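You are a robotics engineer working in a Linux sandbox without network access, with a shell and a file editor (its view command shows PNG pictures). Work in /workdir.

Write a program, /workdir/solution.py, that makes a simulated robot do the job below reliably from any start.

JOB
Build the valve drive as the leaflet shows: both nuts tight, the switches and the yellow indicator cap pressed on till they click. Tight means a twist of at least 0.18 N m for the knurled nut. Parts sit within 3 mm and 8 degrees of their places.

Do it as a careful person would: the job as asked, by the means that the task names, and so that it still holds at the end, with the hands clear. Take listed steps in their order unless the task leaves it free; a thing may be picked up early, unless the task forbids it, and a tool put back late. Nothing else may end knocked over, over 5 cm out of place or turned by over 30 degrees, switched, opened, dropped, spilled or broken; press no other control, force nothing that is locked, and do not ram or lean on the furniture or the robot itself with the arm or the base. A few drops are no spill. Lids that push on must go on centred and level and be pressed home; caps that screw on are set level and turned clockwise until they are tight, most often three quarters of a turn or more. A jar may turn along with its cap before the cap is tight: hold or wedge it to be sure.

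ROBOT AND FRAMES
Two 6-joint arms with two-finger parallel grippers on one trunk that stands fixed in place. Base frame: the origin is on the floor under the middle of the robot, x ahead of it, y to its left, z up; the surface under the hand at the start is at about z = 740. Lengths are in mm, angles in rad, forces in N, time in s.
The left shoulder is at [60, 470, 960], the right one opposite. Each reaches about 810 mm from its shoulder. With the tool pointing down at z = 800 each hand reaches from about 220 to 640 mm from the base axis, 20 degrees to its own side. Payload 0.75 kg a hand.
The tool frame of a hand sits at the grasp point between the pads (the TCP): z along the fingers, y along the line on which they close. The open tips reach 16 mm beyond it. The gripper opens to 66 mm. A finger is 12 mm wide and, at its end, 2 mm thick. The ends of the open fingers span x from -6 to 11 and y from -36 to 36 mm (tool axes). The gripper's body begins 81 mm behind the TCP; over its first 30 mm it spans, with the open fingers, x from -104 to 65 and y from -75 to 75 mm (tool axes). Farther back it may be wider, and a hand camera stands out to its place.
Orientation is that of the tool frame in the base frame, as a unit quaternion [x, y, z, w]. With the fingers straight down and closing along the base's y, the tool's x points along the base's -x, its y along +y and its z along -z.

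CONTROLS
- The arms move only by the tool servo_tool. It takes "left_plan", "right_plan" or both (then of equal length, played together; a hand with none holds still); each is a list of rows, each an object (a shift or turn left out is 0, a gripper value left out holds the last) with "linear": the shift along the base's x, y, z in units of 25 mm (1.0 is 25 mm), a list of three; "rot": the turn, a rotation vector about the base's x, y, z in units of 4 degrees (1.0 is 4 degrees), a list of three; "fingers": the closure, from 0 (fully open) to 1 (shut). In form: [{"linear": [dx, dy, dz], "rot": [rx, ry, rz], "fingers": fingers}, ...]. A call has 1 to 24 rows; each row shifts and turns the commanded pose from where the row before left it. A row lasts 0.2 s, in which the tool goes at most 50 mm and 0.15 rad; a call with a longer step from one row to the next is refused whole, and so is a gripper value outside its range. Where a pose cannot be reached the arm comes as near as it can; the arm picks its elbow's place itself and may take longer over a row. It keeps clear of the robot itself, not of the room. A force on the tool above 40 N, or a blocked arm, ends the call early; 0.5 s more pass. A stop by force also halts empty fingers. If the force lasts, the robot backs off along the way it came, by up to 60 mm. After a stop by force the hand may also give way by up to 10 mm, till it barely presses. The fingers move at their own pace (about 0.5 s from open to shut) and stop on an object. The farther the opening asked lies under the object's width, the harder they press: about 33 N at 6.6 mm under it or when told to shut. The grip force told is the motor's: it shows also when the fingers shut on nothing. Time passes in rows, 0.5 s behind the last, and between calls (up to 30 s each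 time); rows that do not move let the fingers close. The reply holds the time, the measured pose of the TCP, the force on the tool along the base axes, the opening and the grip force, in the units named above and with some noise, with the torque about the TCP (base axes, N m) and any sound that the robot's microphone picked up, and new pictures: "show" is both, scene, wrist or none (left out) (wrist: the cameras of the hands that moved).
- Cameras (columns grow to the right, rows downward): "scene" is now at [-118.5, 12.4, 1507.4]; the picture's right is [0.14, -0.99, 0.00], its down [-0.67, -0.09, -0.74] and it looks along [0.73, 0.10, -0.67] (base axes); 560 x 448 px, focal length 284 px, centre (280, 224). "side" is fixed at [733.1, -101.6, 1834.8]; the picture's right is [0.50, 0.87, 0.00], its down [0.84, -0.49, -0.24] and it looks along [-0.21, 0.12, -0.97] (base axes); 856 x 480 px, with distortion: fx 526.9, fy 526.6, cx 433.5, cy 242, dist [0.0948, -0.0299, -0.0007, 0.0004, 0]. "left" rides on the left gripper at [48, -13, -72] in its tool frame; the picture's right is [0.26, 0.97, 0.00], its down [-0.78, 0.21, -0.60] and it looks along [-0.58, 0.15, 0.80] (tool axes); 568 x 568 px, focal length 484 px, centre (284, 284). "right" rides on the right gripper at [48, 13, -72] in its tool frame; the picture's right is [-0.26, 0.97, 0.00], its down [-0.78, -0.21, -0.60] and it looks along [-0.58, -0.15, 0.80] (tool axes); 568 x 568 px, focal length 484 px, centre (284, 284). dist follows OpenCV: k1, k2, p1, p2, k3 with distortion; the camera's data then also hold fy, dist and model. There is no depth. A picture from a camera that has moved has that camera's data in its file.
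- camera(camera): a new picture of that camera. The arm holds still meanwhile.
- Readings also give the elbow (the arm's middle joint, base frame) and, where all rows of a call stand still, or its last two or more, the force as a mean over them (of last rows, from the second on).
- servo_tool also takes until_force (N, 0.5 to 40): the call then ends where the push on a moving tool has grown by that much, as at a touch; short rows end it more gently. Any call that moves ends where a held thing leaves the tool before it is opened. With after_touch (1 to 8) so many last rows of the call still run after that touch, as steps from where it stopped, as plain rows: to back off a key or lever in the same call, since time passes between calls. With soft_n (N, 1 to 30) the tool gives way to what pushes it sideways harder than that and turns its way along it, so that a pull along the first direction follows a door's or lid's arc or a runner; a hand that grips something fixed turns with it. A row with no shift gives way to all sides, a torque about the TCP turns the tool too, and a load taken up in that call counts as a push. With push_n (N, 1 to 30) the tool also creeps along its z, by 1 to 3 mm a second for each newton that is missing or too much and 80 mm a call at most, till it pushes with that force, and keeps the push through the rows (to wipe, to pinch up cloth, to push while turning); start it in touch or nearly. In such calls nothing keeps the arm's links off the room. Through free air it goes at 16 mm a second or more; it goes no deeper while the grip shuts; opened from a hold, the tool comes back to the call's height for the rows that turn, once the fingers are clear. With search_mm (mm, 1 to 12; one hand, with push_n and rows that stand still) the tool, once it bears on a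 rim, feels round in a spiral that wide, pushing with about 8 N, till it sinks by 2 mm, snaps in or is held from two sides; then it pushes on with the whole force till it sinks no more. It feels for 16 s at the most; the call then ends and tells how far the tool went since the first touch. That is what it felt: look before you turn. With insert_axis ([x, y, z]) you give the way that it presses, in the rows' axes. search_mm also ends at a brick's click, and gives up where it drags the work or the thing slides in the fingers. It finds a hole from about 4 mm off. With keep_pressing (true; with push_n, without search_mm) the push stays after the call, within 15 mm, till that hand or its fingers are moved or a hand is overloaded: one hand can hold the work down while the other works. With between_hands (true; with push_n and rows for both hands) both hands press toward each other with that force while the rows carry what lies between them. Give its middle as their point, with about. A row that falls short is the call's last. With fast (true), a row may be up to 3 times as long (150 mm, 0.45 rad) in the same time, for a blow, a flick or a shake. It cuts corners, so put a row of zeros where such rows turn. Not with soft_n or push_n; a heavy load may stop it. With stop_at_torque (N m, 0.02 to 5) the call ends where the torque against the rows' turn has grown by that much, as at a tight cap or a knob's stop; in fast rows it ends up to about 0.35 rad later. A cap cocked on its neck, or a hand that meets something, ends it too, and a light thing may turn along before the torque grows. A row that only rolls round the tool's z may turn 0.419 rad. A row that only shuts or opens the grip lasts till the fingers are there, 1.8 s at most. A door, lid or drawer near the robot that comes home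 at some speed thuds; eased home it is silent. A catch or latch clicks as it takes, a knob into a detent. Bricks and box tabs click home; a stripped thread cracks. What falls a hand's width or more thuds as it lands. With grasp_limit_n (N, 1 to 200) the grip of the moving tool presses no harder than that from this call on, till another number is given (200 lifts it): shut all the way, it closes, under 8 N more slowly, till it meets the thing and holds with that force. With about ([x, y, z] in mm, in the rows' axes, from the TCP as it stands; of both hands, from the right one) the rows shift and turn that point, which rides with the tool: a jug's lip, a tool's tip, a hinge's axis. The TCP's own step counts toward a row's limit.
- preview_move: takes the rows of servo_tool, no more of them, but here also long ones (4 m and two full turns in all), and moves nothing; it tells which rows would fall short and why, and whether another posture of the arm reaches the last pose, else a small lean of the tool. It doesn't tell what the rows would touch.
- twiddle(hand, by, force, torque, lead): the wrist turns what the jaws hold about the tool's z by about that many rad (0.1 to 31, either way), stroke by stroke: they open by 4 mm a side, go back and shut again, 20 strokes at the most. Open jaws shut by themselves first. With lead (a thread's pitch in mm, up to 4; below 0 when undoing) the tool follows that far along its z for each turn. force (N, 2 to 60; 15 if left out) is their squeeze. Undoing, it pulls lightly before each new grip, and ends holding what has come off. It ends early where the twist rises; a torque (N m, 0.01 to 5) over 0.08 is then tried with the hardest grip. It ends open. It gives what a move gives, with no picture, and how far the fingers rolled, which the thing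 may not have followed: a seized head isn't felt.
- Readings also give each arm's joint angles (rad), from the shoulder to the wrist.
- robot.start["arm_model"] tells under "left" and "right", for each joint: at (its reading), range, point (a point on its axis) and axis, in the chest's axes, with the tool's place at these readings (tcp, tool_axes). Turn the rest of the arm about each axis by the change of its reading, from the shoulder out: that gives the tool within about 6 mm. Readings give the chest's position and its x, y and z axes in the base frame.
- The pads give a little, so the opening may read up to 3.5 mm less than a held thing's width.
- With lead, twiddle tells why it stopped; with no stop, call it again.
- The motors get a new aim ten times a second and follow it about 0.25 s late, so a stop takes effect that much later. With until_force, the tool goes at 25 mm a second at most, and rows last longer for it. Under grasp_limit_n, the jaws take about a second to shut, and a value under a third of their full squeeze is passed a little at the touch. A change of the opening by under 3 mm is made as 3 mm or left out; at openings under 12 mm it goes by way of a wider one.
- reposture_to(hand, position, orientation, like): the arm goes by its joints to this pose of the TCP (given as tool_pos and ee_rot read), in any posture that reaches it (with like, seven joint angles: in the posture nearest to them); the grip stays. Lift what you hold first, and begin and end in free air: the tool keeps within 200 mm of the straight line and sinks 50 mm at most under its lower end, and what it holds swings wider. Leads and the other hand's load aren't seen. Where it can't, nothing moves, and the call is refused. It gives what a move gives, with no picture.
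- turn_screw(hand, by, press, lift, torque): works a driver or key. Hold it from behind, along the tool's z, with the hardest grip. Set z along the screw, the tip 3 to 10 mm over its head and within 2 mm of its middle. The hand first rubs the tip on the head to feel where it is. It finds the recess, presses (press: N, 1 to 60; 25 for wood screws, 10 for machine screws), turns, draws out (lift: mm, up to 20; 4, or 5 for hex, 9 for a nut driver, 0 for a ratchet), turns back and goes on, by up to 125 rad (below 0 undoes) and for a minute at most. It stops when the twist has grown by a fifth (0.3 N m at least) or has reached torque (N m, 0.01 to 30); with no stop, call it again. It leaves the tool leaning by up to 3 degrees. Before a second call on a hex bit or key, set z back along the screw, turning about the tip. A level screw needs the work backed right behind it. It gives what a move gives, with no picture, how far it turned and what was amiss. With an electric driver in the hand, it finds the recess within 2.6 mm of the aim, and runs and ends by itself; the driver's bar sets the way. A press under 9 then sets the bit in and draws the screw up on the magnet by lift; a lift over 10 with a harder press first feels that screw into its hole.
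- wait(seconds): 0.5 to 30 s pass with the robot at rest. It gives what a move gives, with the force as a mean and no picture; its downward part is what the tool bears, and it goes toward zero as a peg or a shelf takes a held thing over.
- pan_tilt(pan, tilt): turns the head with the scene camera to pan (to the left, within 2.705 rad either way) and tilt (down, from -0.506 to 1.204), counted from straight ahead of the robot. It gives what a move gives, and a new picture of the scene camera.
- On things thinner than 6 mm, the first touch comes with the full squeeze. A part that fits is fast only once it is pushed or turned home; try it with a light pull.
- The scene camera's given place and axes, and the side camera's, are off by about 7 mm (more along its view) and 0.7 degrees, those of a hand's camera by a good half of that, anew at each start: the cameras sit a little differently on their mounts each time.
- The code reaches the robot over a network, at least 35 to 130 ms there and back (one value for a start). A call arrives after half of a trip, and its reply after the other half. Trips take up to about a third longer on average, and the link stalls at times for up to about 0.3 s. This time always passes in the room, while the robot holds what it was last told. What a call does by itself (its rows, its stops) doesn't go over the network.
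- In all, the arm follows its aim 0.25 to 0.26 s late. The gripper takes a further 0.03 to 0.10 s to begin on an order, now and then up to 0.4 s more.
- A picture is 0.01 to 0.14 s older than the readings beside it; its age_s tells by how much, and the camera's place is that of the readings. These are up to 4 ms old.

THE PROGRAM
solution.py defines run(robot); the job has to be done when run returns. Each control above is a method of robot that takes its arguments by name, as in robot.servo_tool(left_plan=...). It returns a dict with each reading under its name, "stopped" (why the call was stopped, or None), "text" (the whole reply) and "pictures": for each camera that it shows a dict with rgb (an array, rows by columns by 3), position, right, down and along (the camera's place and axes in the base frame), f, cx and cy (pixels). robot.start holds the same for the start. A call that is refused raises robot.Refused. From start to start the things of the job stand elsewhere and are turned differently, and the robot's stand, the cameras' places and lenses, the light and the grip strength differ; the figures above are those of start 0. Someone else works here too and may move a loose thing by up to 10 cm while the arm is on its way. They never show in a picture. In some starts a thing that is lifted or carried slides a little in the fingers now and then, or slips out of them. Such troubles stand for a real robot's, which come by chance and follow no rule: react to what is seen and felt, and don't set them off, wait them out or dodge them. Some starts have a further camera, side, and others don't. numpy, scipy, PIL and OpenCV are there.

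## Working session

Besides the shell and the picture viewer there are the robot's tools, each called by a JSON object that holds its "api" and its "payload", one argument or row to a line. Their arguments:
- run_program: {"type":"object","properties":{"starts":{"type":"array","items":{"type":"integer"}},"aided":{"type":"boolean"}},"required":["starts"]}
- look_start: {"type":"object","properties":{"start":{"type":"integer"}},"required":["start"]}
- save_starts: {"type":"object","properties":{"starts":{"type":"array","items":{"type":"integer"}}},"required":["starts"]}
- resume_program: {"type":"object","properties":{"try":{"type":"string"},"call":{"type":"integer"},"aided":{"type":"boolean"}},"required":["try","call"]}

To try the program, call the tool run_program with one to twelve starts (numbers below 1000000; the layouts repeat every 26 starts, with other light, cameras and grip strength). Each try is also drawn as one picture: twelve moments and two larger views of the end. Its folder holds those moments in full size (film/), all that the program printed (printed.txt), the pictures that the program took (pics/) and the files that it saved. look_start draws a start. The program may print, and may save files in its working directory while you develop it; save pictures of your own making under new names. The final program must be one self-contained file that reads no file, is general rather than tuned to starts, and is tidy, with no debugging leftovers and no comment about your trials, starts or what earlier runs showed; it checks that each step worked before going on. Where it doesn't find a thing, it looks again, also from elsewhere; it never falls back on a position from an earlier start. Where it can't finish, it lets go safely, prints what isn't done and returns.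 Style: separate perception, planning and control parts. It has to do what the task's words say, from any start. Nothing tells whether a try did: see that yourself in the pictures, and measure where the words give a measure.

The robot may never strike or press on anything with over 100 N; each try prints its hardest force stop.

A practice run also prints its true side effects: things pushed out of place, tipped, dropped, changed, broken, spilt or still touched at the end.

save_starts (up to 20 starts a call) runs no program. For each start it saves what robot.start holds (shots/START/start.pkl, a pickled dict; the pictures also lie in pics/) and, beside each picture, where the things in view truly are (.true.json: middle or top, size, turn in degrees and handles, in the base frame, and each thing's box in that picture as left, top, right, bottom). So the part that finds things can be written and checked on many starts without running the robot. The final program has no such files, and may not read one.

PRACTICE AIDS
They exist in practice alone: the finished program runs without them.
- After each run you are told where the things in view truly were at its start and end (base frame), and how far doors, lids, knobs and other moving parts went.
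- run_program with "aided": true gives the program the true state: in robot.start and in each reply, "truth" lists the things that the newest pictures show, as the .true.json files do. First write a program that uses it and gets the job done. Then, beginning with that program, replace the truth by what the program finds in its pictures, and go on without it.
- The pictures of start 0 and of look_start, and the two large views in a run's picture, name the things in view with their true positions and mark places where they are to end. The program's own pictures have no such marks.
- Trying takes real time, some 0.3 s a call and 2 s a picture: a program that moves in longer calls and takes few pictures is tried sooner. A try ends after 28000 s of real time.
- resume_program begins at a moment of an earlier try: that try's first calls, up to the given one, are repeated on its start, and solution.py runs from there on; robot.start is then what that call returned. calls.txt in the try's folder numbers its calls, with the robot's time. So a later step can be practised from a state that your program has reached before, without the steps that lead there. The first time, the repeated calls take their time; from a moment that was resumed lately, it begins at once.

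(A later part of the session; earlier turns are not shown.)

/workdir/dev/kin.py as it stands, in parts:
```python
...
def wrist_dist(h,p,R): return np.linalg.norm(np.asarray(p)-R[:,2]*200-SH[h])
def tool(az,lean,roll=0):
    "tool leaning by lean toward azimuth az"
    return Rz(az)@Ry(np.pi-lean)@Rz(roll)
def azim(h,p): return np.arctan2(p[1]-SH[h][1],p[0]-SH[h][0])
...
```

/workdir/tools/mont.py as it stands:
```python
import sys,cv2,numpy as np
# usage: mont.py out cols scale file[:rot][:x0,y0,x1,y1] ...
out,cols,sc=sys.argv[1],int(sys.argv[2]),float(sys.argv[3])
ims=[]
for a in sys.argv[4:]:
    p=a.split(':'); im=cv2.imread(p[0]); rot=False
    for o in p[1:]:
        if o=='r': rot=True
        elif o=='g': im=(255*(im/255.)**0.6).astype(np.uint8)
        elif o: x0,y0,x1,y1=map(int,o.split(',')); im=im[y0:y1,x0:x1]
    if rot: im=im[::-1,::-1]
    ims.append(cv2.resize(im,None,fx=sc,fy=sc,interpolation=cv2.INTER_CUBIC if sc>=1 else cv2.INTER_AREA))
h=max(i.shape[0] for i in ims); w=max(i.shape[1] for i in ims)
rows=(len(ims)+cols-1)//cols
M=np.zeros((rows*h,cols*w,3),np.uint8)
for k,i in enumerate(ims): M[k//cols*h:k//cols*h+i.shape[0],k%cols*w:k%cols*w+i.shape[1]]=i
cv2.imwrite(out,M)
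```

```bash
cd /workdir; P=runs/005_start0/pics; L=($(ls $P/*right.png)); python3 tools/mont.py /tmp/m.png 3 0.9 ${L[1]}:g ${L[2]}:g ${L[3]}:g
cat > tools/an1.py <<'E'
import pickle,sys,numpy as np
sys.path.insert(0,'dev'); from kin import *
np.set_printoptions(precision=1,suppress=True,linewidth=200)
L=pickle.load(open(sys.argv[1],'rb'))
for e in L:
    h=e['h']; r=e['r']; qc=ik(h,*e['cmd']); p=np.array(r[h+'_tool_pos']); R=Rot.from_quat(r[h+'_ee_rot']).as_matrix()
    q=np.array(r[h+'_joint angles'])[[0,1,3,4,5,6]]
    J=jac(h,q); J[:3]/=1000; tau=J.T@np.r_[r[h+'_force'],r[h+'_wrist_torque']]
    if h=='right' and e['tag'] in('j0','j1','j2','j4','arrive','wait'): print(h[0],e['tag'],'q',(q*1000).round().astype(int),'c-q',((qc-q)*1000).round().astype(int),'tau',tau)
E
python3 tools/an1.py runs/005_start0/log.pkl
```

```text
r arrive q [ 780  513 1442    9 1201   -3] c-q [  5  10 -18  -9  -6   3] tau [-0.3  0.7  3.  -0.3  2.1 -0. ]
r j0 q [ 782  515 1438   12 1201   -9] c-q [  8   8 -14 -12  -6   9] tau [-0.1  0.4  2.4 -0.2  1.8 -0. ]
r j0 q [ 787  517 1436   12 1199   -9] c-q [  8   6 -12 -12  -4   9] tau [-0.8  0.9  2.7 -0.4  1.8 -0. ]
r j0 q [ 791  517 1436   14 1197  -10] c-q [  9   6 -12 -14  -2  10] tau [ 0.6 -0.2  1.1  0.1  1.  -0.1]
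r j0 q [ 798  517 1436   14 1197  -10] c-q [  7   6 -12 -14  -2  10] tau [0.4 1.3 3.5 0.2 2.  0. ]
r j0 q [ 801  517 1436   14 1196  -12] c-q [  9   6 -12 -14  -1  12] tau [ 0.5 -0.2  0.9  0.1  0.9 -0. ]
r j0 q [ 810  517 1436   12 1194  -10] c-q [  5   6 -12 -12   1  10] tau [-0.1  0.2  1.7  0.1  1.2  0. ]
r j0 q [ 813  517 1436   12 1194   -7] c-q [  7   6 -12 -12   1   7] tau [ 0.1 -0.1  1.2  0.1  0.9  0. ]
r j0 q [ 820  517 1435   10 1194   -7] c-q [  5   6 -11 -10   1   7] tau [-0.3  0.4  2.2 -0.1  1.5  0.1]
r j0 q [ 819  517 1435   10 1194   -9] c-q [  1   6 -11 -10   1   9] tau [-0.   0.3  1.8  0.1  1.3  0. ]
r j0 q [ 812  518 1435   10 1190  -10] c-q [  3   5 -11 -10   5  10] tau [ 0.4  0.2  1.3  0.1  0.8 -0. ]
r j0 q [ 808  518 1435   10 1194  -16] c-q [  2   5 -11 -10   1  16] tau [ 0.3  0.4  2.   0.1  1.2 -0. ]
r j0 q [ 805  518 1435   10 1194  -10] c-q [  0   5 -11 -10   1  10] tau [-0.1  0.   0.9  0.   0.7  0. ]
r j0 q [ 798  518 1435   10 1197  -10] c-q [  2   5 -11 -10  -2  10] tau [ 0.4  0.3  1.7  0.1  1.2 -0. ]
r j0 q [ 794  518 1435   10 1194   -9] c-q [  1   5 -11 -10   1   9] tau [ 0.2 -0.5  0.7  0.2  0.9  0. ]
r j0 q [ 789  518 1435   10 1194   -9] c-q [  1   5 -11 -10   1   9] tau [ 0.1 -0.2  0.2  0.2  0.3  0.1]
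r j0 q [ 782  518 1433   10 1197   -9] c-q [  3   5  -9 -10  -2   9] tau [ 0.1 -0.3  0.  -0.1  0.2 -0. ]
r j0 q [ 777  518 1435   10 1192  -16] c-q [  3   5 -11 -10   3  16] tau [-0.2 -0.9 -1.2 -0.1 -0.4  0. ]
r j0 q [ 773  518 1435   10 1196  -14] c-q [  2   5 -11 -10  -1  14] tau [ 0.1  0.7  2.2 -0.   1.2 -0. ]
r j0 q [ 768  518 1433   10 1196  -10] c-q [  2   5  -9 -10  -1  10] tau [ 0.1 -0.4 -0.   0.1  0.2  0. ]
r j0 q [ 761  518 1433   12 1190  -10] c-q [  4   5  -9 -12   5  10] tau [ 0.1 -1.  -1.7  0.  -0.7  0. ]
r j0 q [ 778  518 1435   12 1192  -10] c-q [  7   5 -11 -12   3  10] tau [ 0.1  0.5  1.4 -0.   0.7 -0. ]
r j1 q [ 778  518 1435   12 1192  -10] c-q [  7  10 -11 -12   3  10] tau [-0.2 -0.9 -0.4 -0.2  0.3 -0. ]
r j1 q [ 778  522 1435   12 1190  -10] c-q [  7  11 -11 -12   5  10] tau [-0.1 -1.  -0.5 -0.1  0.2  0. ]
r j1 q [ 778  531 1435   12 1196  -10] c-q [  7   7 -11 -12  -1  10] tau [ 0.   0.5  2.3 -0.   1.4  0. ]
r j1 q [ 778  532 1435   12 1194  -10] c-q [  7  11 -11 -12   1  10] tau [-0.  -0.3  0.5 -0.   0.6 -0. ]
r j1 q [ 778  534 1435   12 1187  -10] c-q [  7  14 -11 -12   8  10] tau [ 0.4 -0.8 -0.5  0.1  0.1 -0. ]
r j1 q [ 778  541 1435   12 1189  -10] c-q [  7  12 -11 -12   6  10] tau [ 0.1 -0.8  0.1  0.   0.4 -0. ]
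r j1 q [ 778  545 1436   12 1187  -10] c-q [  7  13 -12 -12   8  10] tau [ 0.1 -0.7  0.1  0.   0.4  0. ]
r j1 q [ 778  550 1436   12 1192  -10] c-q [  7  13 -12 -12   3  10] tau [-0.  -0.7  0.6 -0.   0.8 -0. ]
r j1 q [ 778  552 1435   12 1194  -10] c-q [  7   6 -11 -12   1  10] tau [0.1 0.5 2.6 0.  1.6 0. ]
r j1 q [ 778  552 1435   14 1194  -10] c-q [  7   1 -11 -14   1  10] tau [ 0.1 -0.8 -1.1 -0.1 -0.4 -0.1]
r j1 q [ 778  552 1435   14 1190  -10] c-q [  7  -4 -11 -14   5  10] tau [-0.5 -0.2 -1.1 -0.2 -0.6 -0. ]
r j1 q [ 778  552 1435   14 1192  -10] c-q [  7  -9 -11 -14   3  10] tau [-0.   0.9  0.6  0.  -0.1  0. ]
r j1 q [ 778  552 1431   14 1199   -9] c-q [  7 -14  -7 -14  -4   9] tau [ 0.1  0.9  0.   0.1 -0.3 -0. ]
r j1 q [ 778  552 1431   14 1192   -9] c-q [  7 -19  -7 -14   3   9] tau [ 0.1  1.  -0.7 -0.  -1.1 -0. ]
r j1 q [ 778  548 1431   14 1192   -9] c-q [  7 -20  -7 -14   3   9] tau [-0.2  0.4 -2.4 -0.1 -1.8 -0. ]
r j1 q [ 778  545 1431   14 1196   -9] c-q [  7 -22  -7 -14  -1   9] tau [-0.1  1.9 -0.1 -0.  -1.1  0. ]
r j1 q [ 778  538 1431   12 1194   -7] c-q [  7 -20  -7 -12   1   7] tau [ 0.1  0.6 -1.9  0.2 -1.6  0. ]
r j1 q [ 780  536 1431   12 1194   -5] c-q [  5 -23  -7 -12   1   5] tau [-0.3  1.5 -0.6 -0.  -1.3  0. ]
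r j1 q [ 780  534 1431   12 1197   -5] c-q [  5 -26  -7 -12  -2   5] tau [ 0.1  1.7  0.1  0.  -0.8 -0. ]
r j1 q [ 780  522 1431   12 1190  -12] c-q [  5 -19  -7 -12   5  12] tau [ 0.   0.3 -2.9 -0.  -2.2 -0. ]
r j1 q [ 780  522 1431   12 1194  -12] c-q [  5   1  -7 -12   1  12] tau [-0.1 -0.2  0.5 -0.1  0.3 -0. ]
r j2 q [ 780  522 1433   12 1192  -12] c-q [  5   1  -4 -12   3  12] tau [-0.2 -1.1 -2.1 -0.2 -0.9 -0. ]
r j2 q [ 780  522 1436   12 1190  -12] c-q [  5   1  -2 -12   5  12] tau [-0.1 -1.3 -1.9 -0.1 -0.8 -0. ]
r j2 q [ 780  522 1445   12 1189  -12] c-q [  5   1  -6 -12   6  12] tau [ 0.1 -0.4 -0.8 -0.1 -0.6 -0.1]
r j2 q [ 780  522 1452   12 1187  -12] c-q [  5   1  -8 -12   8  12] tau [-0.3 -0.8 -1.6 -0.2 -0.8 -0. ]
r j2 q [ 780  522 1454   12 1187  -12] c-q [  5   1  -5 -12   8  12] tau [-0.2 -1.2 -1.9 -0.1 -0.9 -0. ]
r j2 q [ 780  522 1457   12 1196  -12] c-q [  5   1  -3 -12  -1  12] tau [-0.1 -0.3  0.6 -0.1  0.4 -0. ]
r j2 q [ 780  522 1457   12 1197  -12] c-q [  5   1   2 -12  -2  12] tau [ 0.5 -1.2 -1.6  0.2 -0.5 -0. ]
r j2 q [ 780  522 1468   12 1190  -12] c-q [  5   1  -4 -12   5  12] tau [-0.  -0.4 -0.9 -0.1 -0.4 -0. ]
r j2 q [ 780  522 1468   12 1196  -12] c-q [  5   1  -9 -12  -1  12] tau [ 0.1  0.8  2.4 -0.   1.3 -0. ]
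r j2 q [ 780  522 1464   14 1197  -14] c-q [  5   1 -10 -14  -2  14] tau [ 0.2  1.   2.8 -0.1  1.6  0. ]
r j2 q [ 780  522 1464   14 1194  -14] c-q [  5   1 -15 -14   1  14] tau [0.2 1.4 2.6 0.1 1.4 0. ]
r j2 q [ 780  522 1459   14 1194  -14] c-q [  5   1 -15 -14   1  14] tau [-0.3  1.3  2.8 -0.1  1.4 -0. ]
r j2 q [ 780  522 1456   14 1196  -14] c-q [  5   1 -17 -14  -1  14] tau [-0.1  1.1  2.6  0.   1.5  0. ]
r j2 q [ 780  522 1443   14 1197  -14] c-q [  5   1  -9 -14  -2  14] tau [-0.   0.9  2.6  0.   1.4  0. ]
r j2 q [ 780  522 1443   14 1197  -14] c-q [  5   1 -14 -14  -2  14] tau [ 0.4  1.   2.7  0.2  1.8 -0. ]
r j2 q [ 780  522 1436   14 1197  -14] c-q [  5   1 -12 -14  -2  14] tau [-0.1  1.1  2.9  0.   1.6  0. ]
r j2 q [ 780  522 1433   14 1196  -14] c-q [  5   1 -14 -14  -1  14] tau [-0.4  1.   1.8 -0.1  1.1  0. ]
r j2 q [ 780  522 1424   14 1197  -14] c-q [  5   1 -10 -14  -2  14] tau [-0.5  1.5  3.3 -0.1  1.7  0. ]
r j2 q [ 780  522 1422   14 1196  -14] c-q [  5   1 -13 -14  -1  14] tau [-0.4  0.8  1.7 -0.1  1.1 -0. ]
r j2 q [ 780  522 1415   14 1197  -14] c-q [  5   1 -11 -14  -2  14] tau [-0.7  0.9  2.8 -0.2  1.6  0. ]
r j2 q [ 780  522 1426   12 1192  -14] c-q [  5   1  -2 -12   3  14] tau [-0.1 -0.7 -0.8 -0.2 -0.3 -0.1]
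r j4 q [ 780  524 1431   12 1194  -12] c-q [  5  -1  -7 -12   6  12] tau [ 0.2 -0.7 -1.5 -0.  -0.8 -0. ]
r j4 q [ 780  524 1431   12 1199  -12] c-q [  5  -1  -7 -12   6  12] tau [-0.2 -0.2 -0.3 -0.1 -0.2  0. ]
r j4 q [ 780  524 1431   12 1204  -12] c-q [  5  -1  -7 -12   6  12] tau [-0.2 -0.1  0.4 -0.2  0.2 -0.1]
r j4 q [ 780  524 1431   12 1211  -12] c-q [  5  -1  -7 -12   4  12] tau [-0.1  0.4  0.2 -0.1 -0.2  0. ]
r j4 q [ 780  524 1431   12 1218  -12] c-q [  5  -1  -7 -12   2  12] tau [ 0.2  0.5  1.  -0.   0.4  0. ]
r j4 q [ 780  524 1431   12 1218  -14] c-q [  5  -1  -7 -12   7  14] tau [ 0.3  0.1 -0.   0.  -0.1 -0. ]
r j4 q [ 780  524 1431   12 1225  -14] c-q [  5  -1  -7 -12   5  14] tau [ 0.1  1.1  1.4 -0.1  0.5 -0. ]
r j4 q [ 780  524 1431   12 1234  -14] c-q [  5  -1  -7 -12   1  14] tau [ 0.   0.3  1.  -0.1  0.5  0. ]
r j4 q [ 780  524 1429   12 1234  -14] c-q [  5  -1  -5 -12  -4  14] tau [0.3 0.7 2.7 0.  1.6 0. ]
r j4 q [ 780  524 1429   12 1223  -14] c-q [  5  -1  -5 -12   2  14] tau [ 0.2 -0.9 -1.5  0.2 -0.6 -0. ]
r j4 q [ 780  524 1429   12 1223  -14] c-q [  5  -1  -5 -12  -3  14] tau [-0.5  0.8  2.3 -0.2  1.3  0. ]
r j4 q [ 780  524 1429   12 1213  -14] c-q [  5  -1  -5 -12   2  14] tau [ 0.1 -0.8 -1.6  0.1 -0.8  0. ]
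r j4 q [ 780  524 1429   12 1213  -14] c-q [  5  -1  -5 -12  -3  14] tau [-0.1 -0.   0.7 -0.   0.6  0. ]
r j4 q [ 780  524 1429   12 1204  -14] c-q [  5  -1  -5 -12   1  14] tau [ 0.  -0.9 -1.9  0.1 -0.9  0. ]
r j4 q [ 780  524 1429   12 1204  -14] c-q [  5  -1  -5 -12  -4  14] tau [-0.   0.8  1.7  0.1  0.8  0. ]
r j4 q [ 780  524 1429   12 1196  -14] c-q [  5  -1  -5 -12  -1  14] tau [ 0.4 -0.4 -1.   0.2 -0.4  0. ]
r j4 q [ 780  524 1429   12 1196  -14] c-q [  5  -1  -5 -12  -6  14] tau [-0.   1.1  2.2  0.   1.2  0. ]
r j4 q [ 780  524 1429   12 1187  -14] c-q [  5  -1  -5 -12  -2  14] tau [-0.1 -0.3 -1.   0.  -0.5  0. ]
r j4 q [ 780  524 1429   12 1187  -14] c-q [  5  -1  -5 -12  -7  14] tau [ 0.   0.4  1.5  0.   1.  -0. ]
r j4 q [ 780  524 1429   12 1182  -14] c-q [  5  -1  -5 -12  -7  14] tau [-0.2  0.3  0.9 -0.   0.7  0. ]
r j4 q [ 780  524 1429   12 1185  -14] c-q [  5  -1  -5 -12  10  14] tau [ 0.4 -0.7 -1.2  0.1 -0.7 -0. ]
r wait q [ 780  524 1429   16 1197  -17] c-q [  5  -1  -5 -16  -2  17] tau [ 0.1  0.2  0.2 -0.1  0.1 -0.1]
r wait q [ 778  524 1429   16 1197  -17] c-q [  7  -1  -5 -16  -2  17] tau [-0.1  0.   0.3 -0.1  0.3 -0. ]
r wait q [ 778  524 1429   16 1197  -17] c-q [  7  -1  -5 -16  -2  17] tau [-0.3 -0.2 -0.  -0.2  0.2 -0.1]
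```

View /tmp/m.png

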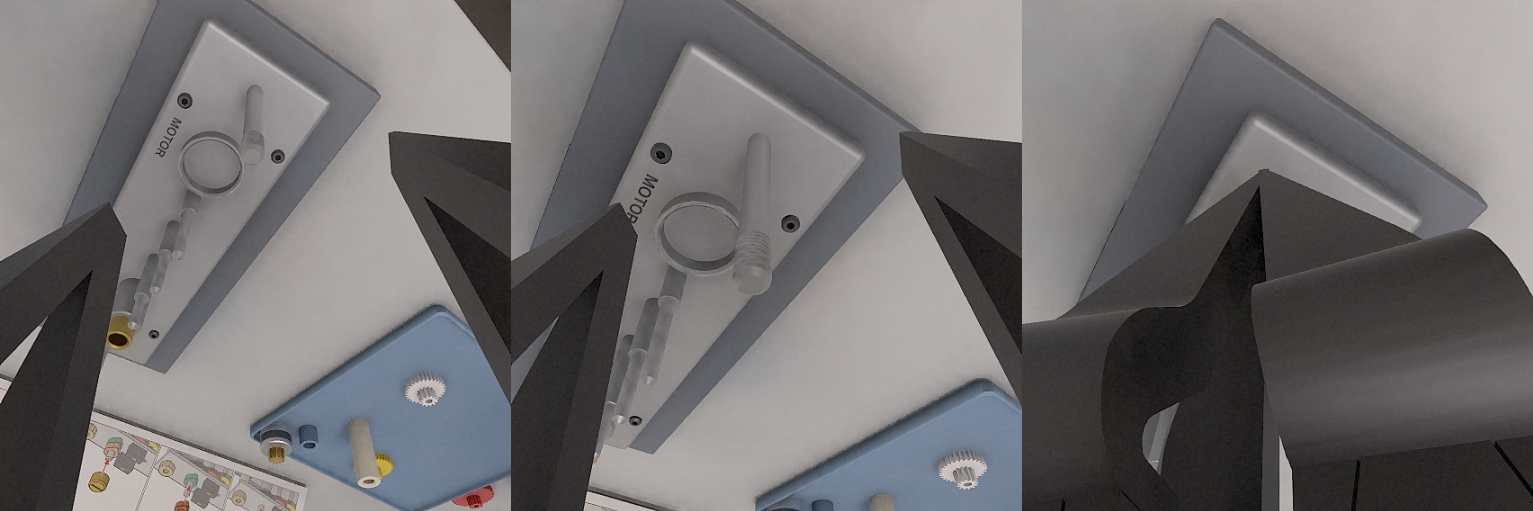

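```bash
cd /workdir; python3 - <<'E'
s=open('solution.py').read()
i=s.index('def run(')
open('dev/simple.py','w').write(s[:i])
E
cat > solution.py <<'E'
import sys
sys.path.insert(0,'/workdir/dev')
from simple import *
def run(robot):
    a=A(robot); d=np.radians
    a.go('left',[330,330,1000],tool(0,0))
    t=[t for t in robot.start['truth'] if 'casting' in t['name']][0]
    y=d(t['yaw']); c=np.array(t['centre']); u=np.array([np.cos(y),np.sin(y),0]); v=np.array([-u[1],u[0],0])
    h='right'; p=c-100*u-60*v; R=tool(azim(h,p),d(15))
    p[2]=900; a.go(h,p,R,fingers=1)
    p[2]=775; a.go(h,p,R,step=10); robot.camera(camera=h)
    for k in range(16):
        p=p+v*5; a.go(h,p,R); print(np.round(pose(a.r,h)[0]-p,1),pose(a.r,h)[0],a.r[h+'_force'],a.r['stopped'])
        if a.r['stopped']: break
    robot.camera(camera=h)
E
```

```text
(no output)
```

{"api": "run_program", "payload": {
  "starts": [0],
  "aided": true
}}

```text
start 0: the program ran to its end; ended at 14 s after 14 calls; force stops 1, the hardest at 40 N; side effects: vd case is still touched; picture: runs/006_start0/film.png
truly, at the start (base frame, mm): valve drive casting middle [476.0, 11.0, 788.0], turned 9.0 degrees; drive motor middle [600.0, 208.0, 759.0], turned 11.0 degrees; small gear middle [473.0, 256.0, 752.0], turned 36.0 degrees; medium gear middle [580.0, 318.0, 752.0], turned 35.0 degrees; large gear middle [554.0, 451.0, 747.0], turned -70.0 degrees; output wheel middle [483.0, 458.0, 774.0], turned -8.0 degrees; top plate middle [609.0, -309.0, 760.0], turned -77.0 degrees; spacer sleeve middle [426.0, 444.0, 766.0], turned 19.0 degrees; switch cam middle [479.0, -161.0, 749.0], turned 102.0 degrees; spacer sleeve middle [545.0, 257.0, 771.0], turned 38.0 degrees; switch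 cam middle [452.0, -242.0, 749.0], turned -102.0 degrees; knurled nut middle [426.0, -144.0, 753.0], turned -74.0 degrees; limit switch middle [631.0, -137.0, 746.0], turned -88.0 degrees; knurled nut middle [396.0, -279.0, 747.0], turned -93.0 degrees; limit switch middle [508.0, -382.0, 746.0], turned 175.0 degrees; indicator cap middle [435.0, -338.0, 752.0], turned -94.0 degrees
truly, at the end (base frame, mm): valve drive casting middle [476.0, 11.0, 788.0], turned 9.0 degrees; drive motor middle [600.0, 208.0, 759.0], turned 11.0 degrees; small gear middle [473.0, 256.0, 752.0], turned 36.0 degrees; medium gear middle [580.0, 318.0, 752.0], turned 35.0 degrees; large gear middle [554.0, 451.0, 747.0], turned -70.0 degrees; output wheel middle [483.0, 458.0, 774.0], turned -8.0 degrees; top plate middle [609.0, -309.0, 760.0], turned -77.0 degrees; spacer sleeve middle [426.0, 444.0, 766.0], turned 19.0 degrees; switch cam middle [479.0, -161.0, 749.0], turned 102.0 degrees; spacer sleeve middle [545.0, 257.0, 771.0], turned 38.0 degrees; switch cam middle [452.0, -242.0, 749.0], turned -102.0 degrees; knurled nut middle [426.0, -144.0, 753.0], turned -74.0 degrees; limit switch middle [631.0, -137.0, 746.0], turned -88.0 degrees; knurled nut middle [396.0, -279.0, 747.0], turned -93.0 degrees; limit switch middle [508.0, -382.0, 746.0], turned 175.0 degrees; indicator cap middle [435.0, -338.0, 752.0], turned -94.0 degrees
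[-2.6 -4.9 -0.4] [383.2 -63.9 774.6] [-6.2, -8.4, 2.8] None
[-3.5 -4.8 -1.1] [381.6 -58.8 773.9] [-6.3, -7.4, 2.6] None
[-3.3 -5.3 -0.4] [381.  -54.4 774.6] [-6.6, -7.9, 2.0] None
[-3.1 -4.9 -0.7] [380.4 -49.1 774.3] [-6.5, -7.8, 1.4] None
[-2.6 -6.6  0. ] [380.1 -45.8 775. ] [-5.9, -8.4, 2.7] None
[ -1.6 -11.2   0. ] [380.3 -45.5 775. ] [-11.3, -16.3, 8.4] None
[ -0.7 -16.    0. ] [380.4 -45.3 775. ] [-14.9, -23.1, 13.9] None
[  0.2 -20.7  -0.5] [380.6 -45.1 774.5] [-18.4, -29.9, 17.7] None
[  2.9 -25.7   0.3] [382.5 -45.2 775.3] [2.9, 2.9, 0.5] stopped in row 1 (right hand): the force on the tool passed its limit at 40 N (the readings are from after the stop); the commanded pose is now the measured one
```

```bash
cd /workdir; cat > tools/reach.py <<'E'
import json,glob,sys,numpy as np
sys.path.insert(0,'dev'); from kin import *
def things(s):
    th={}
    for f in glob.glob(f'shots/{s}/pics/*.true.json'):
        for t in json.load(open(f))['things']: th[(t['name'],tuple(t['centre']))]=t
    return list(th.values())
def minlean(h,p,D=595):
    for l in range(0,91):
        if wrist_dist(h,p,tool(azim(h,p),np.radians(l)))<=D: return l
    return 99
if __name__=='__main__':
  for s in range(26):
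    T=things(s); c=[t for t in T if 'casting' in t['name']][0]; y=np.radians(c['yaw']); u=np.array([np.cos(y),np.sin(y),0])
    o=''
    for n,x,z in (('postA',-100,830),('mot',-62,780),('shaft',47,845),('postB',100,830)):
        p=np.array(c['centre'])+u*x; p[2]=z
        o+=' %s L%2d R%2d |'%(n,minlean('left',p),minlean('right',p))
    pk={t['name'][:6]:minlean('left' if t['centre'][1]>c['centre'][1] else 'right',t['centre']) for t in T if 'cast' not in t['name']}
    print('%2d %4d'%(s,c['yaw']),o,{k:v for k,v in pk.items() if v>0})
E
python3 tools/reach.py
```

```text
 0    9  postA L 0 R 0 | mot L 0 R 0 | shaft L17 R25 | postB L26 R38 | {'drive ': 2}
 1  180  postA L21 R44 | mot L11 R35 | shaft L 0 R15 | postB L 0 R 6 | {}
 2   42  postA L 0 R 4 | mot L 0 R14 | shaft L 0 R49 | postB L 0 R99 | {}
 3  -64  postA L 0 R53 | mot L 0 R45 | shaft L13 R29 | postB L27 R23 | {}
 4   14  postA L13 R 0 | mot L16 R 5 | shaft L35 R35 | postB L45 R53 | {'small ': 26, 'indica': 22}
 5   -7  postA L 0 R18 | mot L 0 R22 | shaft L19 R43 | postB L32 R57 | {'top pl': 6}
 6  134  postA L99 R27 | mot L55 R25 | shaft L17 R25 | postB L 1 R25 | {'drive ': 6, 'switch': 20, 'knurle': 3}
 7  177  postA L99 R34 | mot L61 R24 | shaft L29 R 2 | postB L18 R 0 | {'medium': 1, 'top pl': 10, 'spacer': 11, 'switch': 1}
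 8  165  postA L19 R99 | mot L 8 R72 | shaft L 0 R44 | postB L 0 R38 | {'top pl': 22, 'indica': 21}
 9  -96  postA L 0 R99 | mot L 0 R99 | shaft L 0 R46 | postB L 2 R30 | {'top pl': 10}
10 -105  postA L 0 R52 | mot L 0 R38 | shaft L12 R 8 | postB L21 R 0 | {}
11   17  postA L 0 R 4 | mot L 0 R11 | shaft L 0 R39 | postB L 5 R57 | {'top pl': 2}
12  -36  postA L 0 R56 | mot L 0 R55 | shaft L 0 R51 | postB L13 R53 | {'top pl': 17}
13  106  postA L26 R40 | mot L16 R48 | shaft L 0 R99 | postB L 0 R99 | {'top pl': 9, 'indica': 20}
14   -4  postA L 0 R32 | mot L 0 R38 | shaft L22 R73 | postB L36 R99 | {'output': 2, 'top pl': 23}
15 -145  postA L36 R51 | mot L32 R36 | shaft L27 R 5 | postB L26 R 0 | {'small ': 3, 'large ': 8, 'output': 21, 'top pl': 9}
16  164  postA L26 R99 | mot L15 R69 | shaft L 0 R43 | postB L 0 R37 | {'switch': 5}
17  -13  postA L 0 R 5 | mot L 0 R 8 | shaft L25 R25 | postB L39 R34 | {'indica': 2}
18   14  postA L15 R 9 | mot L19 R17 | shaft L39 R50 | postB L52 R99 | {'small ': 5, 'output': 22}
19   38  postA L 8 R 0 | mot L 7 R 3 | shaft L12 R36 | postB L15 R58 | {'output': 1}
20  169  postA L37 R20 | mot L27 R13 | shaft L 3 R 0 | postB L 0 R 0 | {'output': 2}
21  170  postA L 8 R99 | mot L 0 R99 | shaft L 0 R57 | postB L 0 R49 | {'top pl': 1}
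22   20  postA L21 R 0 | mot L23 R 0 | shaft L36 R22 | postB L44 R37 | {'knurle': 14}
23  -13  postA L 0 R22 | mot L 0 R24 | shaft L 0 R37 | postB L 7 R45 | {'indica': 2}
24 -170  postA L99 R 6 | mot L99 R 0 | shaft L47 R 0 | postB L41 R 0 | {'drive ': 12}
25  -91  postA L 0 R99 | mot L 0 R99 | shaft L 0 R51 | postB L 0 R34 | {'top pl': 16}
```

```bash
cd /workdir
python3 tools/mont.py /tmp/m.png 4 0.5 $(for s in 2 6 9 13 15 18 21 24; do echo shots/$s/pics/000_side.png; done); python3 tools/mont.py /tmp/m2.png 6 0.5 $(for s in 2 6 9 13 18 24; do echo shots/$s/pics/000_right.png shots/$s/pics/000_left.png; done)
```

```text
(no output)
```

View /tmp/m.png

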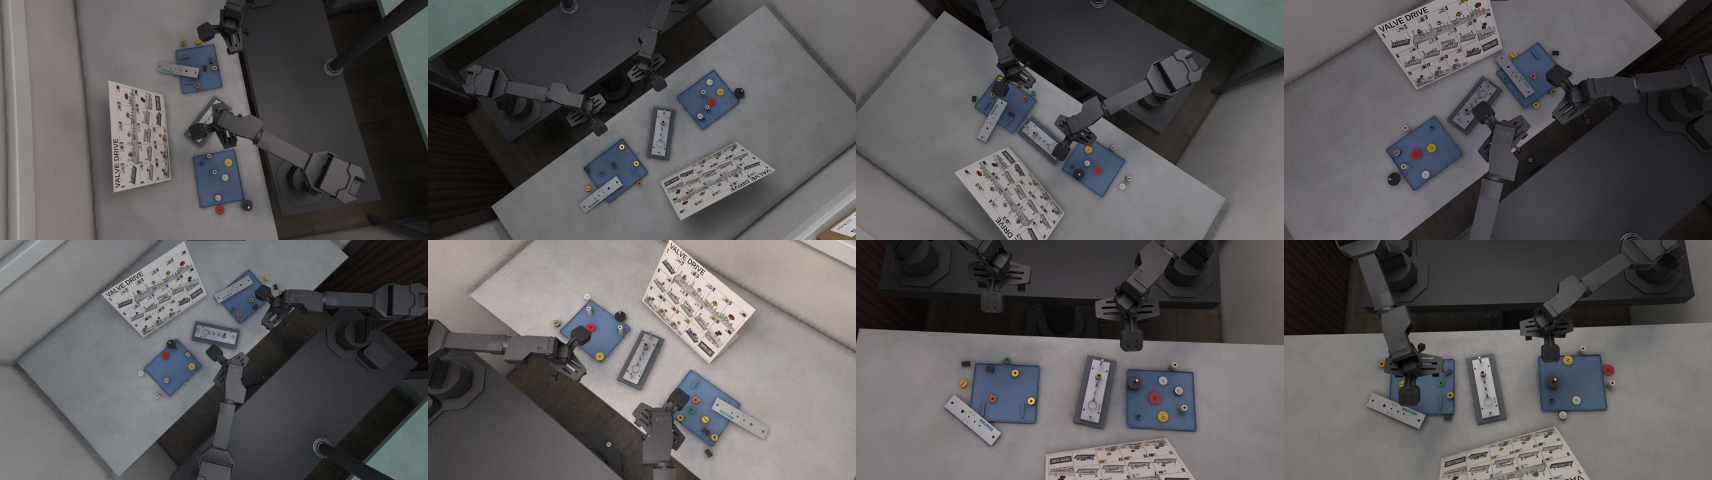

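View /tmp/m2.png

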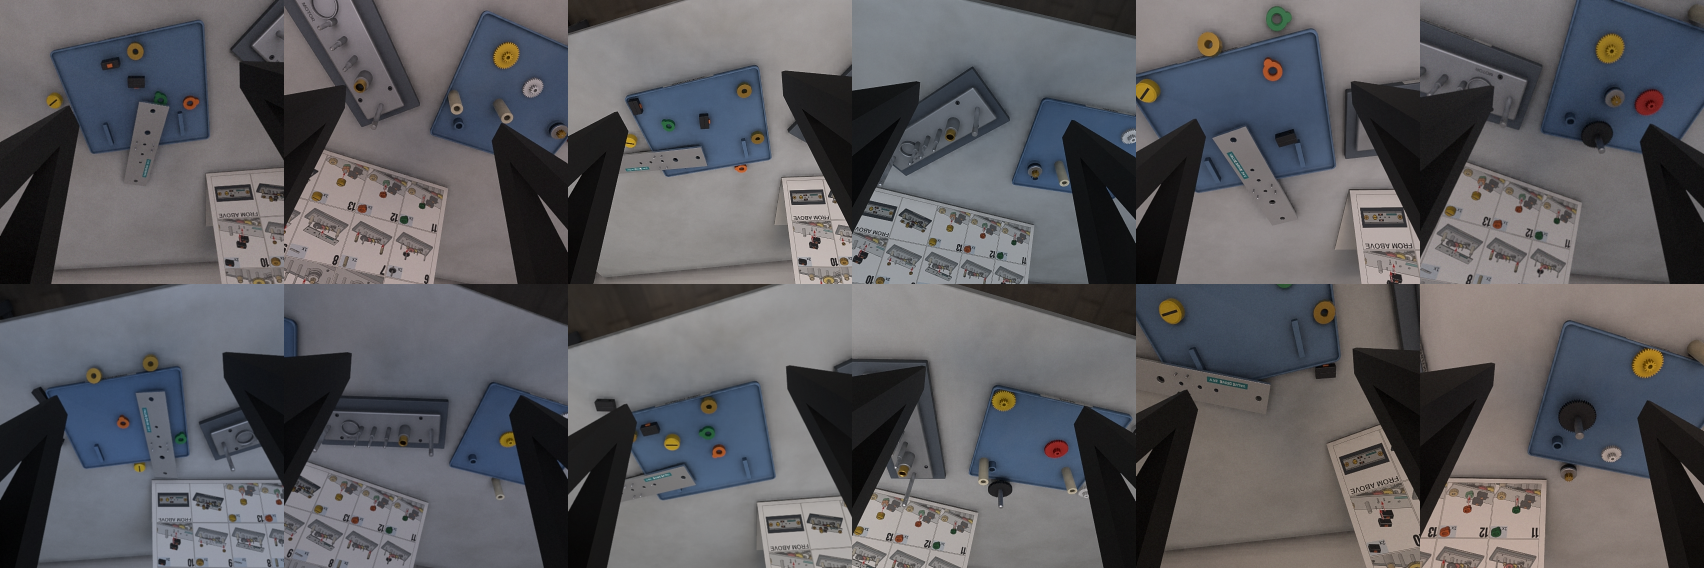

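```bash
cd /workdir; cat >> dev/simple.py <<'E'
def snap(a,h,tag=''):
    r=a.robot.camera(camera=h)
    a.shots.append(dict(h=h,tag=tag,pic=r['pictures'][h],cmd=a.cmd[h],truth=r.get('truth'),r={k:v for k,v in a.r.items() if k not in('pictures','truth')}))
def alltruth(robot): return robot.start['truth']
E
cat > solution.py <<'E'
import sys
sys.path.insert(0,'/workdir/dev')
from simple import *
def run(robot):
    a=A(robot); a.shots=[]; d=np.radians; rng=np.random.default_rng(3)
    t=[t for t in robot.start['truth'] if 'casting' in t['name']][0]
    y=d(t['yaw']); c=np.array(t['centre']); u=np.array([np.cos(y),np.sin(y),0])
    park={'left':[300,420,1000],'right':[300,-420,1000]}
    for h in park: a.go(h,park[h],tool(0,0))
    for h in ('left','right'):
        s=1 if h=='left' else -1
        a.go(h,[480,s*640,900],tool(s*.4,0))
        for f in (0,.15,.3,.45,.6,.75,.9,1):
            a.go(h,*a.cmd[h],fingers=f); snap(a,h,'finger')
        a.go(h,park[h],tool(0,0),fingers=0)
        n=0
        while n<16:
            lean=d(rng.uniform(-5,45)); tgt=c+u*rng.uniform(-70,70); tgt[2]=770
            R=tool(azim(h,tgt)+d(rng.uniform(-30,30)),lean,d(rng.uniform(-50,50) if n%4 else rng.uniform(-120,120)))
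            look=R@np.array([-.42,0,.9]); dist=rng.uniform(170,300)
            p=tgt-look*dist-R@[48,0,-72]
            q=ik(h,p,R)
            if p[2]<875 or wrist_dist(h,p,R)>595 or q[4]<.3 or abs(q[3])>1.2 or (R@[-104,0,-90])[2]+p[2]<880 or abs(q[5])>2.4: continue
            n+=1
            a.go(h,p,R); snap(a,h,'cast')
        a.go(h,park[h],tool(0,0))
    a.go('right',[330,-40,950],tool(d(50),0))
    for roll in (0,45,90,135,-45,-90):
        a.go('right',[330,-40,950],tool(d(50),0,d(roll)))
        R=tool(d(-65),d(53)); a.go('left',np.array([330,-40,1010])-R@[-.58,.15,.8]*330-R@[48,-13,-72],R); snap(a,'left','other')
    pickle.dump(a.shots,open('shots.pkl','wb'))
E
```

```text
(no output)
```

{"api": "run_program", "payload": {
  "starts": [0,3,20],
  "aided": true
}}

```text
start 0: the program ran to its end; ended at 127 s after 124 calls; force stops 0; side effects: none; picture: runs/007_start0/film.png
truly, at the start (base frame, mm): valve drive casting middle [476.0, 11.0, 788.0], turned 9.0 degrees; drive motor middle [600.0, 208.0, 759.0], turned 11.0 degrees; small gear middle [473.0, 256.0, 752.0], turned 36.0 degrees; medium gear middle [580.0, 318.0, 752.0], turned 35.0 degrees; large gear middle [554.0, 451.0, 747.0], turned -70.0 degrees; output wheel middle [483.0, 458.0, 774.0], turned -8.0 degrees; top plate middle [609.0, -309.0, 760.0], turned -77.0 degrees; spacer sleeve middle [426.0, 444.0, 766.0], turned 19.0 degrees; switch cam middle [479.0, -161.0, 749.0], turned 102.0 degrees; spacer sleeve middle [545.0, 257.0, 771.0], turned 38.0 degrees; switch cam middle [452.0, -242.0, 749.0], turned -102.0 degrees; knurled nut middle [426.0, -144.0, 753.0], turned -74.0 degrees; limit switch middle [631.0, -137.0, 746.0], turned -88.0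 degrees; knurled nut middle [396.0, -279.0, 747.0], turned -93.0 degrees; limit switch middle [508.0, -382.0, 746.0], turned 175.0 degrees; indicator cap middle [435.0, -338.0, 752.0], turned -94.0 degrees
truly, at the end (base frame, mm): valve drive casting middle [476.0, 11.0, 788.0], turned 9.0 degrees; drive motor middle [600.0, 208.0, 759.0], turned 11.0 degrees; small gear middle [473.0, 256.0, 752.0], turned 36.0 degrees; medium gear middle [580.0, 318.0, 752.0], turned 35.0 degrees; large gear middle [554.0, 451.0, 747.0], turned -70.0 degrees; output wheel middle [483.0, 458.0, 774.0], turned -8.0 degrees; top plate middle [609.0, -309.0, 760.0], turned -77.0 degrees; spacer sleeve middle [426.0, 444.0, 766.0], turned 19.0 degrees; switch cam middle [479.0, -161.0, 749.0], turned 102.0 degrees; spacer sleeve middle [545.0, 257.0, 771.0], turned 38.0 degrees; switch cam middle [452.0, -242.0, 749.0], turned -102.0 degrees; knurled nut middle [426.0, -144.0, 753.0], turned -74.0 degrees; limit switch middle [631.0, -137.0, 746.0], turned -88.0 degrees; knurled nut middle [396.0, -279.0, 747.0], turned -93.0 degrees; limit switch middle [508.0, -382.0, 746.0], turned 175.0 degrees; indicator cap middle [435.0, -338.0, 752.0], turned -94.0 degrees

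start 3: the program ran to its end; ended at 129 s after 124 calls; force stops 0; side effects: none; picture: runs/007_start3/film.png
truly, at the start (base frame, mm): valve drive casting middle [502.0, 79.0, 788.0], turned -64.0 degrees; drive motor middle [353.0, 511.0, 754.0], turned 96.0 degrees; small gear middle [473.0, 338.0, 752.0], turned 13.0 degrees; medium gear middle [478.0, 441.0, 752.0], turned 136.0 degrees; large gear middle [393.0, 312.0, 752.0], turned 96.0 degrees; output wheel middle [536.0, 351.0, 779.0], turned 149.0 degrees; top plate middle [527.0, -200.0, 761.0], turned -90.0 degrees; spacer sleeve middle [584.0, 449.0, 766.0], turned -98.0 degrees; switch cam middle [380.0, -335.0, 744.0], turned -46.0 degrees; spacer sleeve middle [418.0, 368.0, 771.0], turned -92.0 degrees; switch cam middle [453.0, -200.0, 749.0], turned -90.0 degrees; knurled nut middle [446.0, -241.0, 752.0], turned 89.0 degrees; limit switch middle [380.0, -236.0, 751.0], turned -155.0 degrees; knurled nut middle [423.0, -153.0, 752.0], turned 75.0 degrees; limit switch middle [438.0, -350.0, 746.0], turned -72.0 degrees; indicator cap middle [552.0, -355.0, 747.0], turned 172.0 degrees
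truly, at the end (base frame, mm): valve drive casting middle [502.0, 79.0, 788.0], turned -64.0 degrees; drive motor middle [353.0, 511.0, 754.0], turned 96.0 degrees; small gear middle [473.0, 338.0, 752.0], turned 13.0 degrees; medium gear middle [478.0, 441.0, 752.0], turned 136.0 degrees; large gear middle [393.0, 312.0, 752.0], turned 96.0 degrees; output wheel middle [536.0, 351.0, 779.0], turned 149.0 degrees; top plate middle [527.0, -200.0, 761.0], turned -90.0 degrees; spacer sleeve middle [584.0, 449.0, 766.0], turned -98.0 degrees; switch cam middle [380.0, -335.0, 744.0], turned -46.0 degrees; spacer sleeve middle [418.0, 368.0, 771.0], turned -92.0 degrees; switch cam middle [453.0, -200.0, 749.0], turned -90.0 degrees; knurled nut middle [446.0, -241.0, 752.0], turned 89.0 degrees; limit switch middle [380.0, -236.0, 751.0], turned -155.0 degrees; knurled nut middle [423.0, -153.0, 752.0], turned 75.0 degrees; limit switch middle [438.0, -350.0, 746.0], turned -72.0 degrees; indicator cap middle [552.0, -355.0, 747.0], turned 172.0 degrees

start 20: the program ran to its end; ended at 142 s after 124 calls; force stops 0; side effects: none; picture: runs/007_start20/film.png
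truly, at the start (base frame, mm): valve drive casting middle [462.0, -20.0, 788.0], turned 169.0 degrees; drive motor middle [506.0, 333.0, 759.0], turned -179.0 degrees; small gear middle [567.0, 232.0, 752.0], turned 88.0 degrees; medium gear middle [435.0, 239.0, 752.0], turned 12.0 degrees; large gear middle [542.0, 386.0, 752.0], turned -105.0 degrees; output wheel middle [638.0, 313.0, 774.0], turned 105.0 degrees; top plate middle [577.0, -250.0, 761.0], turned -90.0 degrees; spacer sleeve middle [431.0, 306.0, 771.0], turned -89.0 degrees; switch cam middle [634.0, -136.0, 744.0], turned 143.0 degrees; spacer sleeve middle [595.0, 380.0, 771.0], turned 155.0 degrees; switch cam middle [498.0, -182.0, 749.0], turned -21.0 degrees; knurled nut middle [487.0, -327.0, 752.0], turned -28.0 degrees; limit switch middle [445.0, -277.0, 754.0], turned -90.0 degrees; knurled nut middle [440.0, -403.0, 747.0], turned -29.0 degrees; limit switch middle [518.0, -249.0, 751.0], turned 44.0 degrees; indicator cap middle [551.0, -395.0, 747.0], turned -76.0 degrees
truly, at the end (base frame, mm): valve drive casting middle [462.0, -20.0, 788.0], turned 169.0 degrees; drive motor middle [506.0, 333.0, 759.0], turned -179.0 degrees; small gear middle [567.0, 232.0, 752.0], turned 88.0 degrees; medium gear middle [435.0, 239.0, 752.0], turned 12.0 degrees; large gear middle [542.0, 386.0, 752.0], turned -105.0 degrees; output wheel middle [638.0, 313.0, 774.0], turned 105.0 degrees; top plate middle [577.0, -250.0, 761.0], turned -90.0 degrees; spacer sleeve middle [431.0, 306.0, 771.0], turned -89.0 degrees; switch cam middle [634.0, -136.0, 744.0], turned 143.0 degrees; spacer sleeve middle [595.0, 380.0, 771.0], turned 155.0 degrees; switch cam middle [498.0, -182.0, 749.0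], turned -21.0 degrees; knurled nut middle [487.0, -327.0, 752.0], turned -28.0 degrees; limit switch middle [445.0, -277.0, 754.0], turned -90.0 degrees; knurled nut middle [440.0, -403.0, 747.0], turned -29.0 degrees; limit switch middle [518.0, -249.0, 751.0], turned 44.0 degrees; indicator cap middle [551.0, -395.0, 747.0], turned -76.0 degrees
```

```bash
ls /workdir/runs
```

```text
003_start0
004_start0
005_start0
006_start0
007_start0
007_start20
007_start3
```

```bash
cd /workdir; ls -l --time-style=full-iso runs/007*/solution.py runs/007*/shots.pkl runs/007*/film.png | awk '{print $7,$9}'; P=runs/007_start0/pics; L=($(ls $P/*left.png)); python3 tools/mont.py /tmp/m.png 4 0.7 ${L[1]}:g ${L[3]}:g ${L[5]}:g ${L[7]}:g ${L[25]}:g ${L[27]}:g ${L[28]}:g ${L[30]}:g
```

```text
00:00:00.000000000 runs/007_start0/film.png
09:19:11.072885075 runs/007_start0/shots.pkl
09:14:03.973369131 runs/007_start0/solution.py
00:00:00.000000000 runs/007_start20/film.png
09:19:44.920883554 runs/007_start20/shots.pkl
09:14:03.713484876 runs/007_start20/solution.py
00:00:00.000000000 runs/007_start3/film.png
09:19:13.252884977 runs/007_start3/shots.pkl
09:14:05.113605847 runs/007_start3/solution.py
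```

View /tmp/m.png

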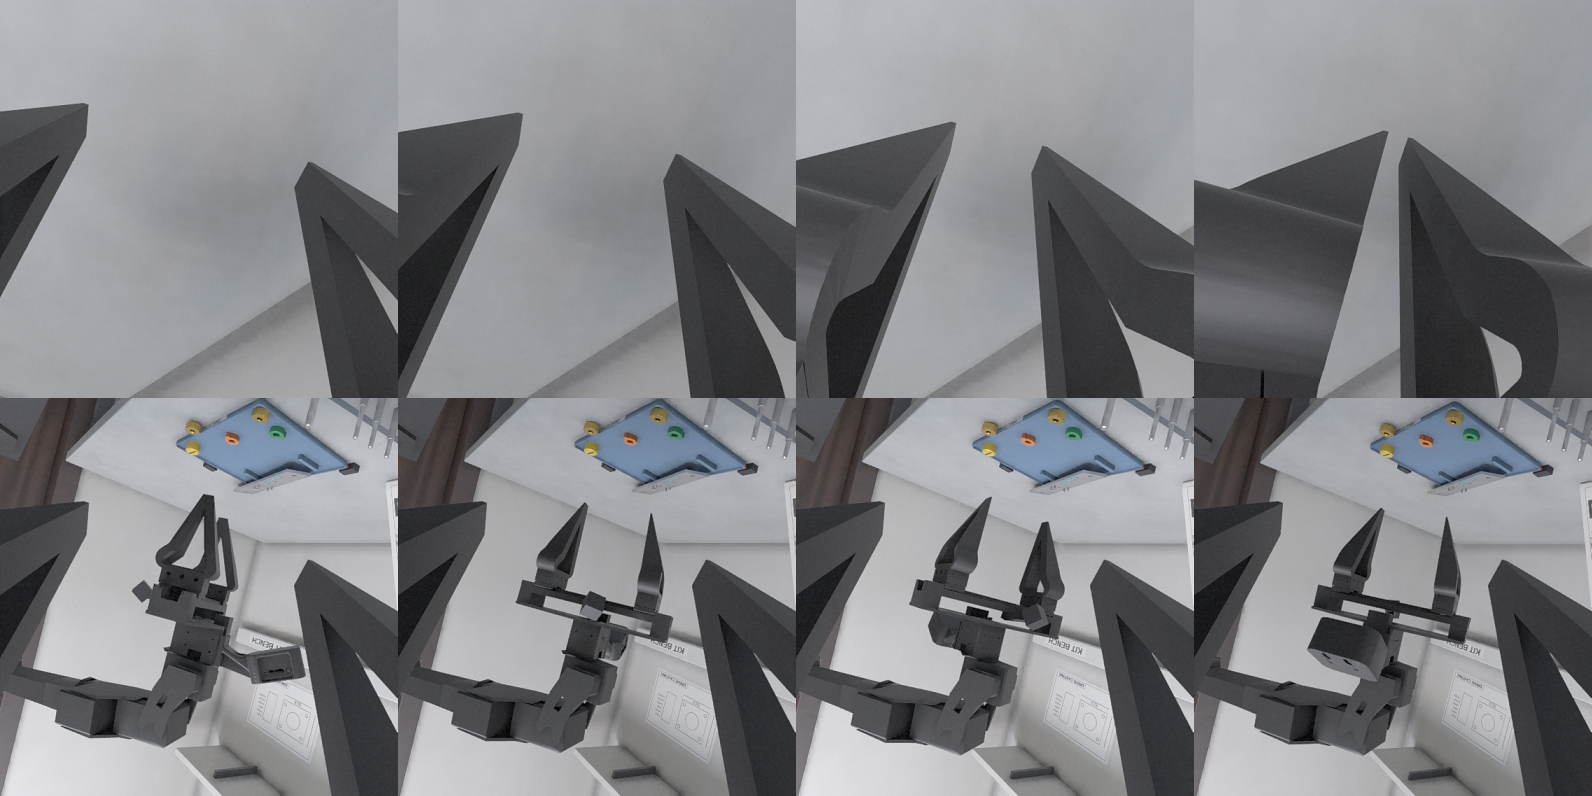

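```bash
cd /workdir; P=runs/007_start0/pics; L=($(ls $P/*right.png)); python3 tools/mont.py /tmp/m.png 6 0.45 $(for i in $(seq 9 20); do echo ${L[$i]}:g; done); echo ${L[@]:9:12} | sed 's#runs/007_start0/pics/##g'
```

```text
083_right.png 086_right.png 088_right.png 090_right.png 093_right.png 095_right.png 097_right.png 100_right.png 102_right.png 104_right.png 107_right.png 109_right.png
```

View /tmp/m.png

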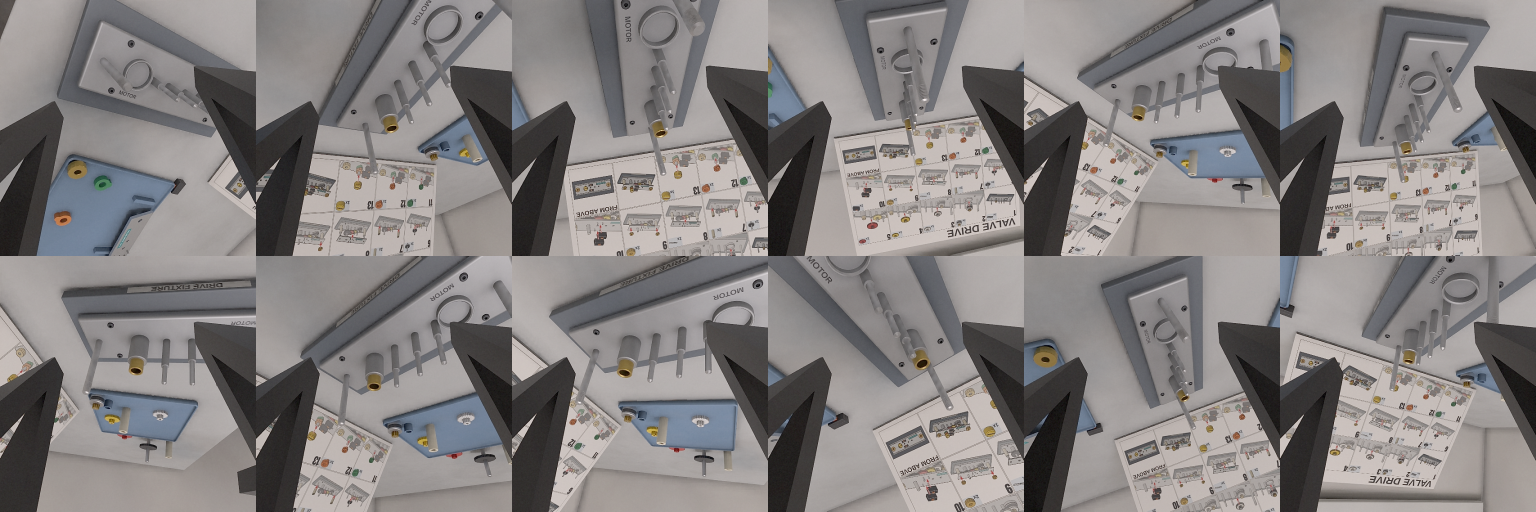

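```bash
cd /workdir; P=runs/007_start0/pics; python3 tools/mont.py /tmp/m.png 1 2.4 $P/093_right.png:g:0,0,568,320 $P/107_right.png:g:0,30,568,350
```

```text
(no output)
```

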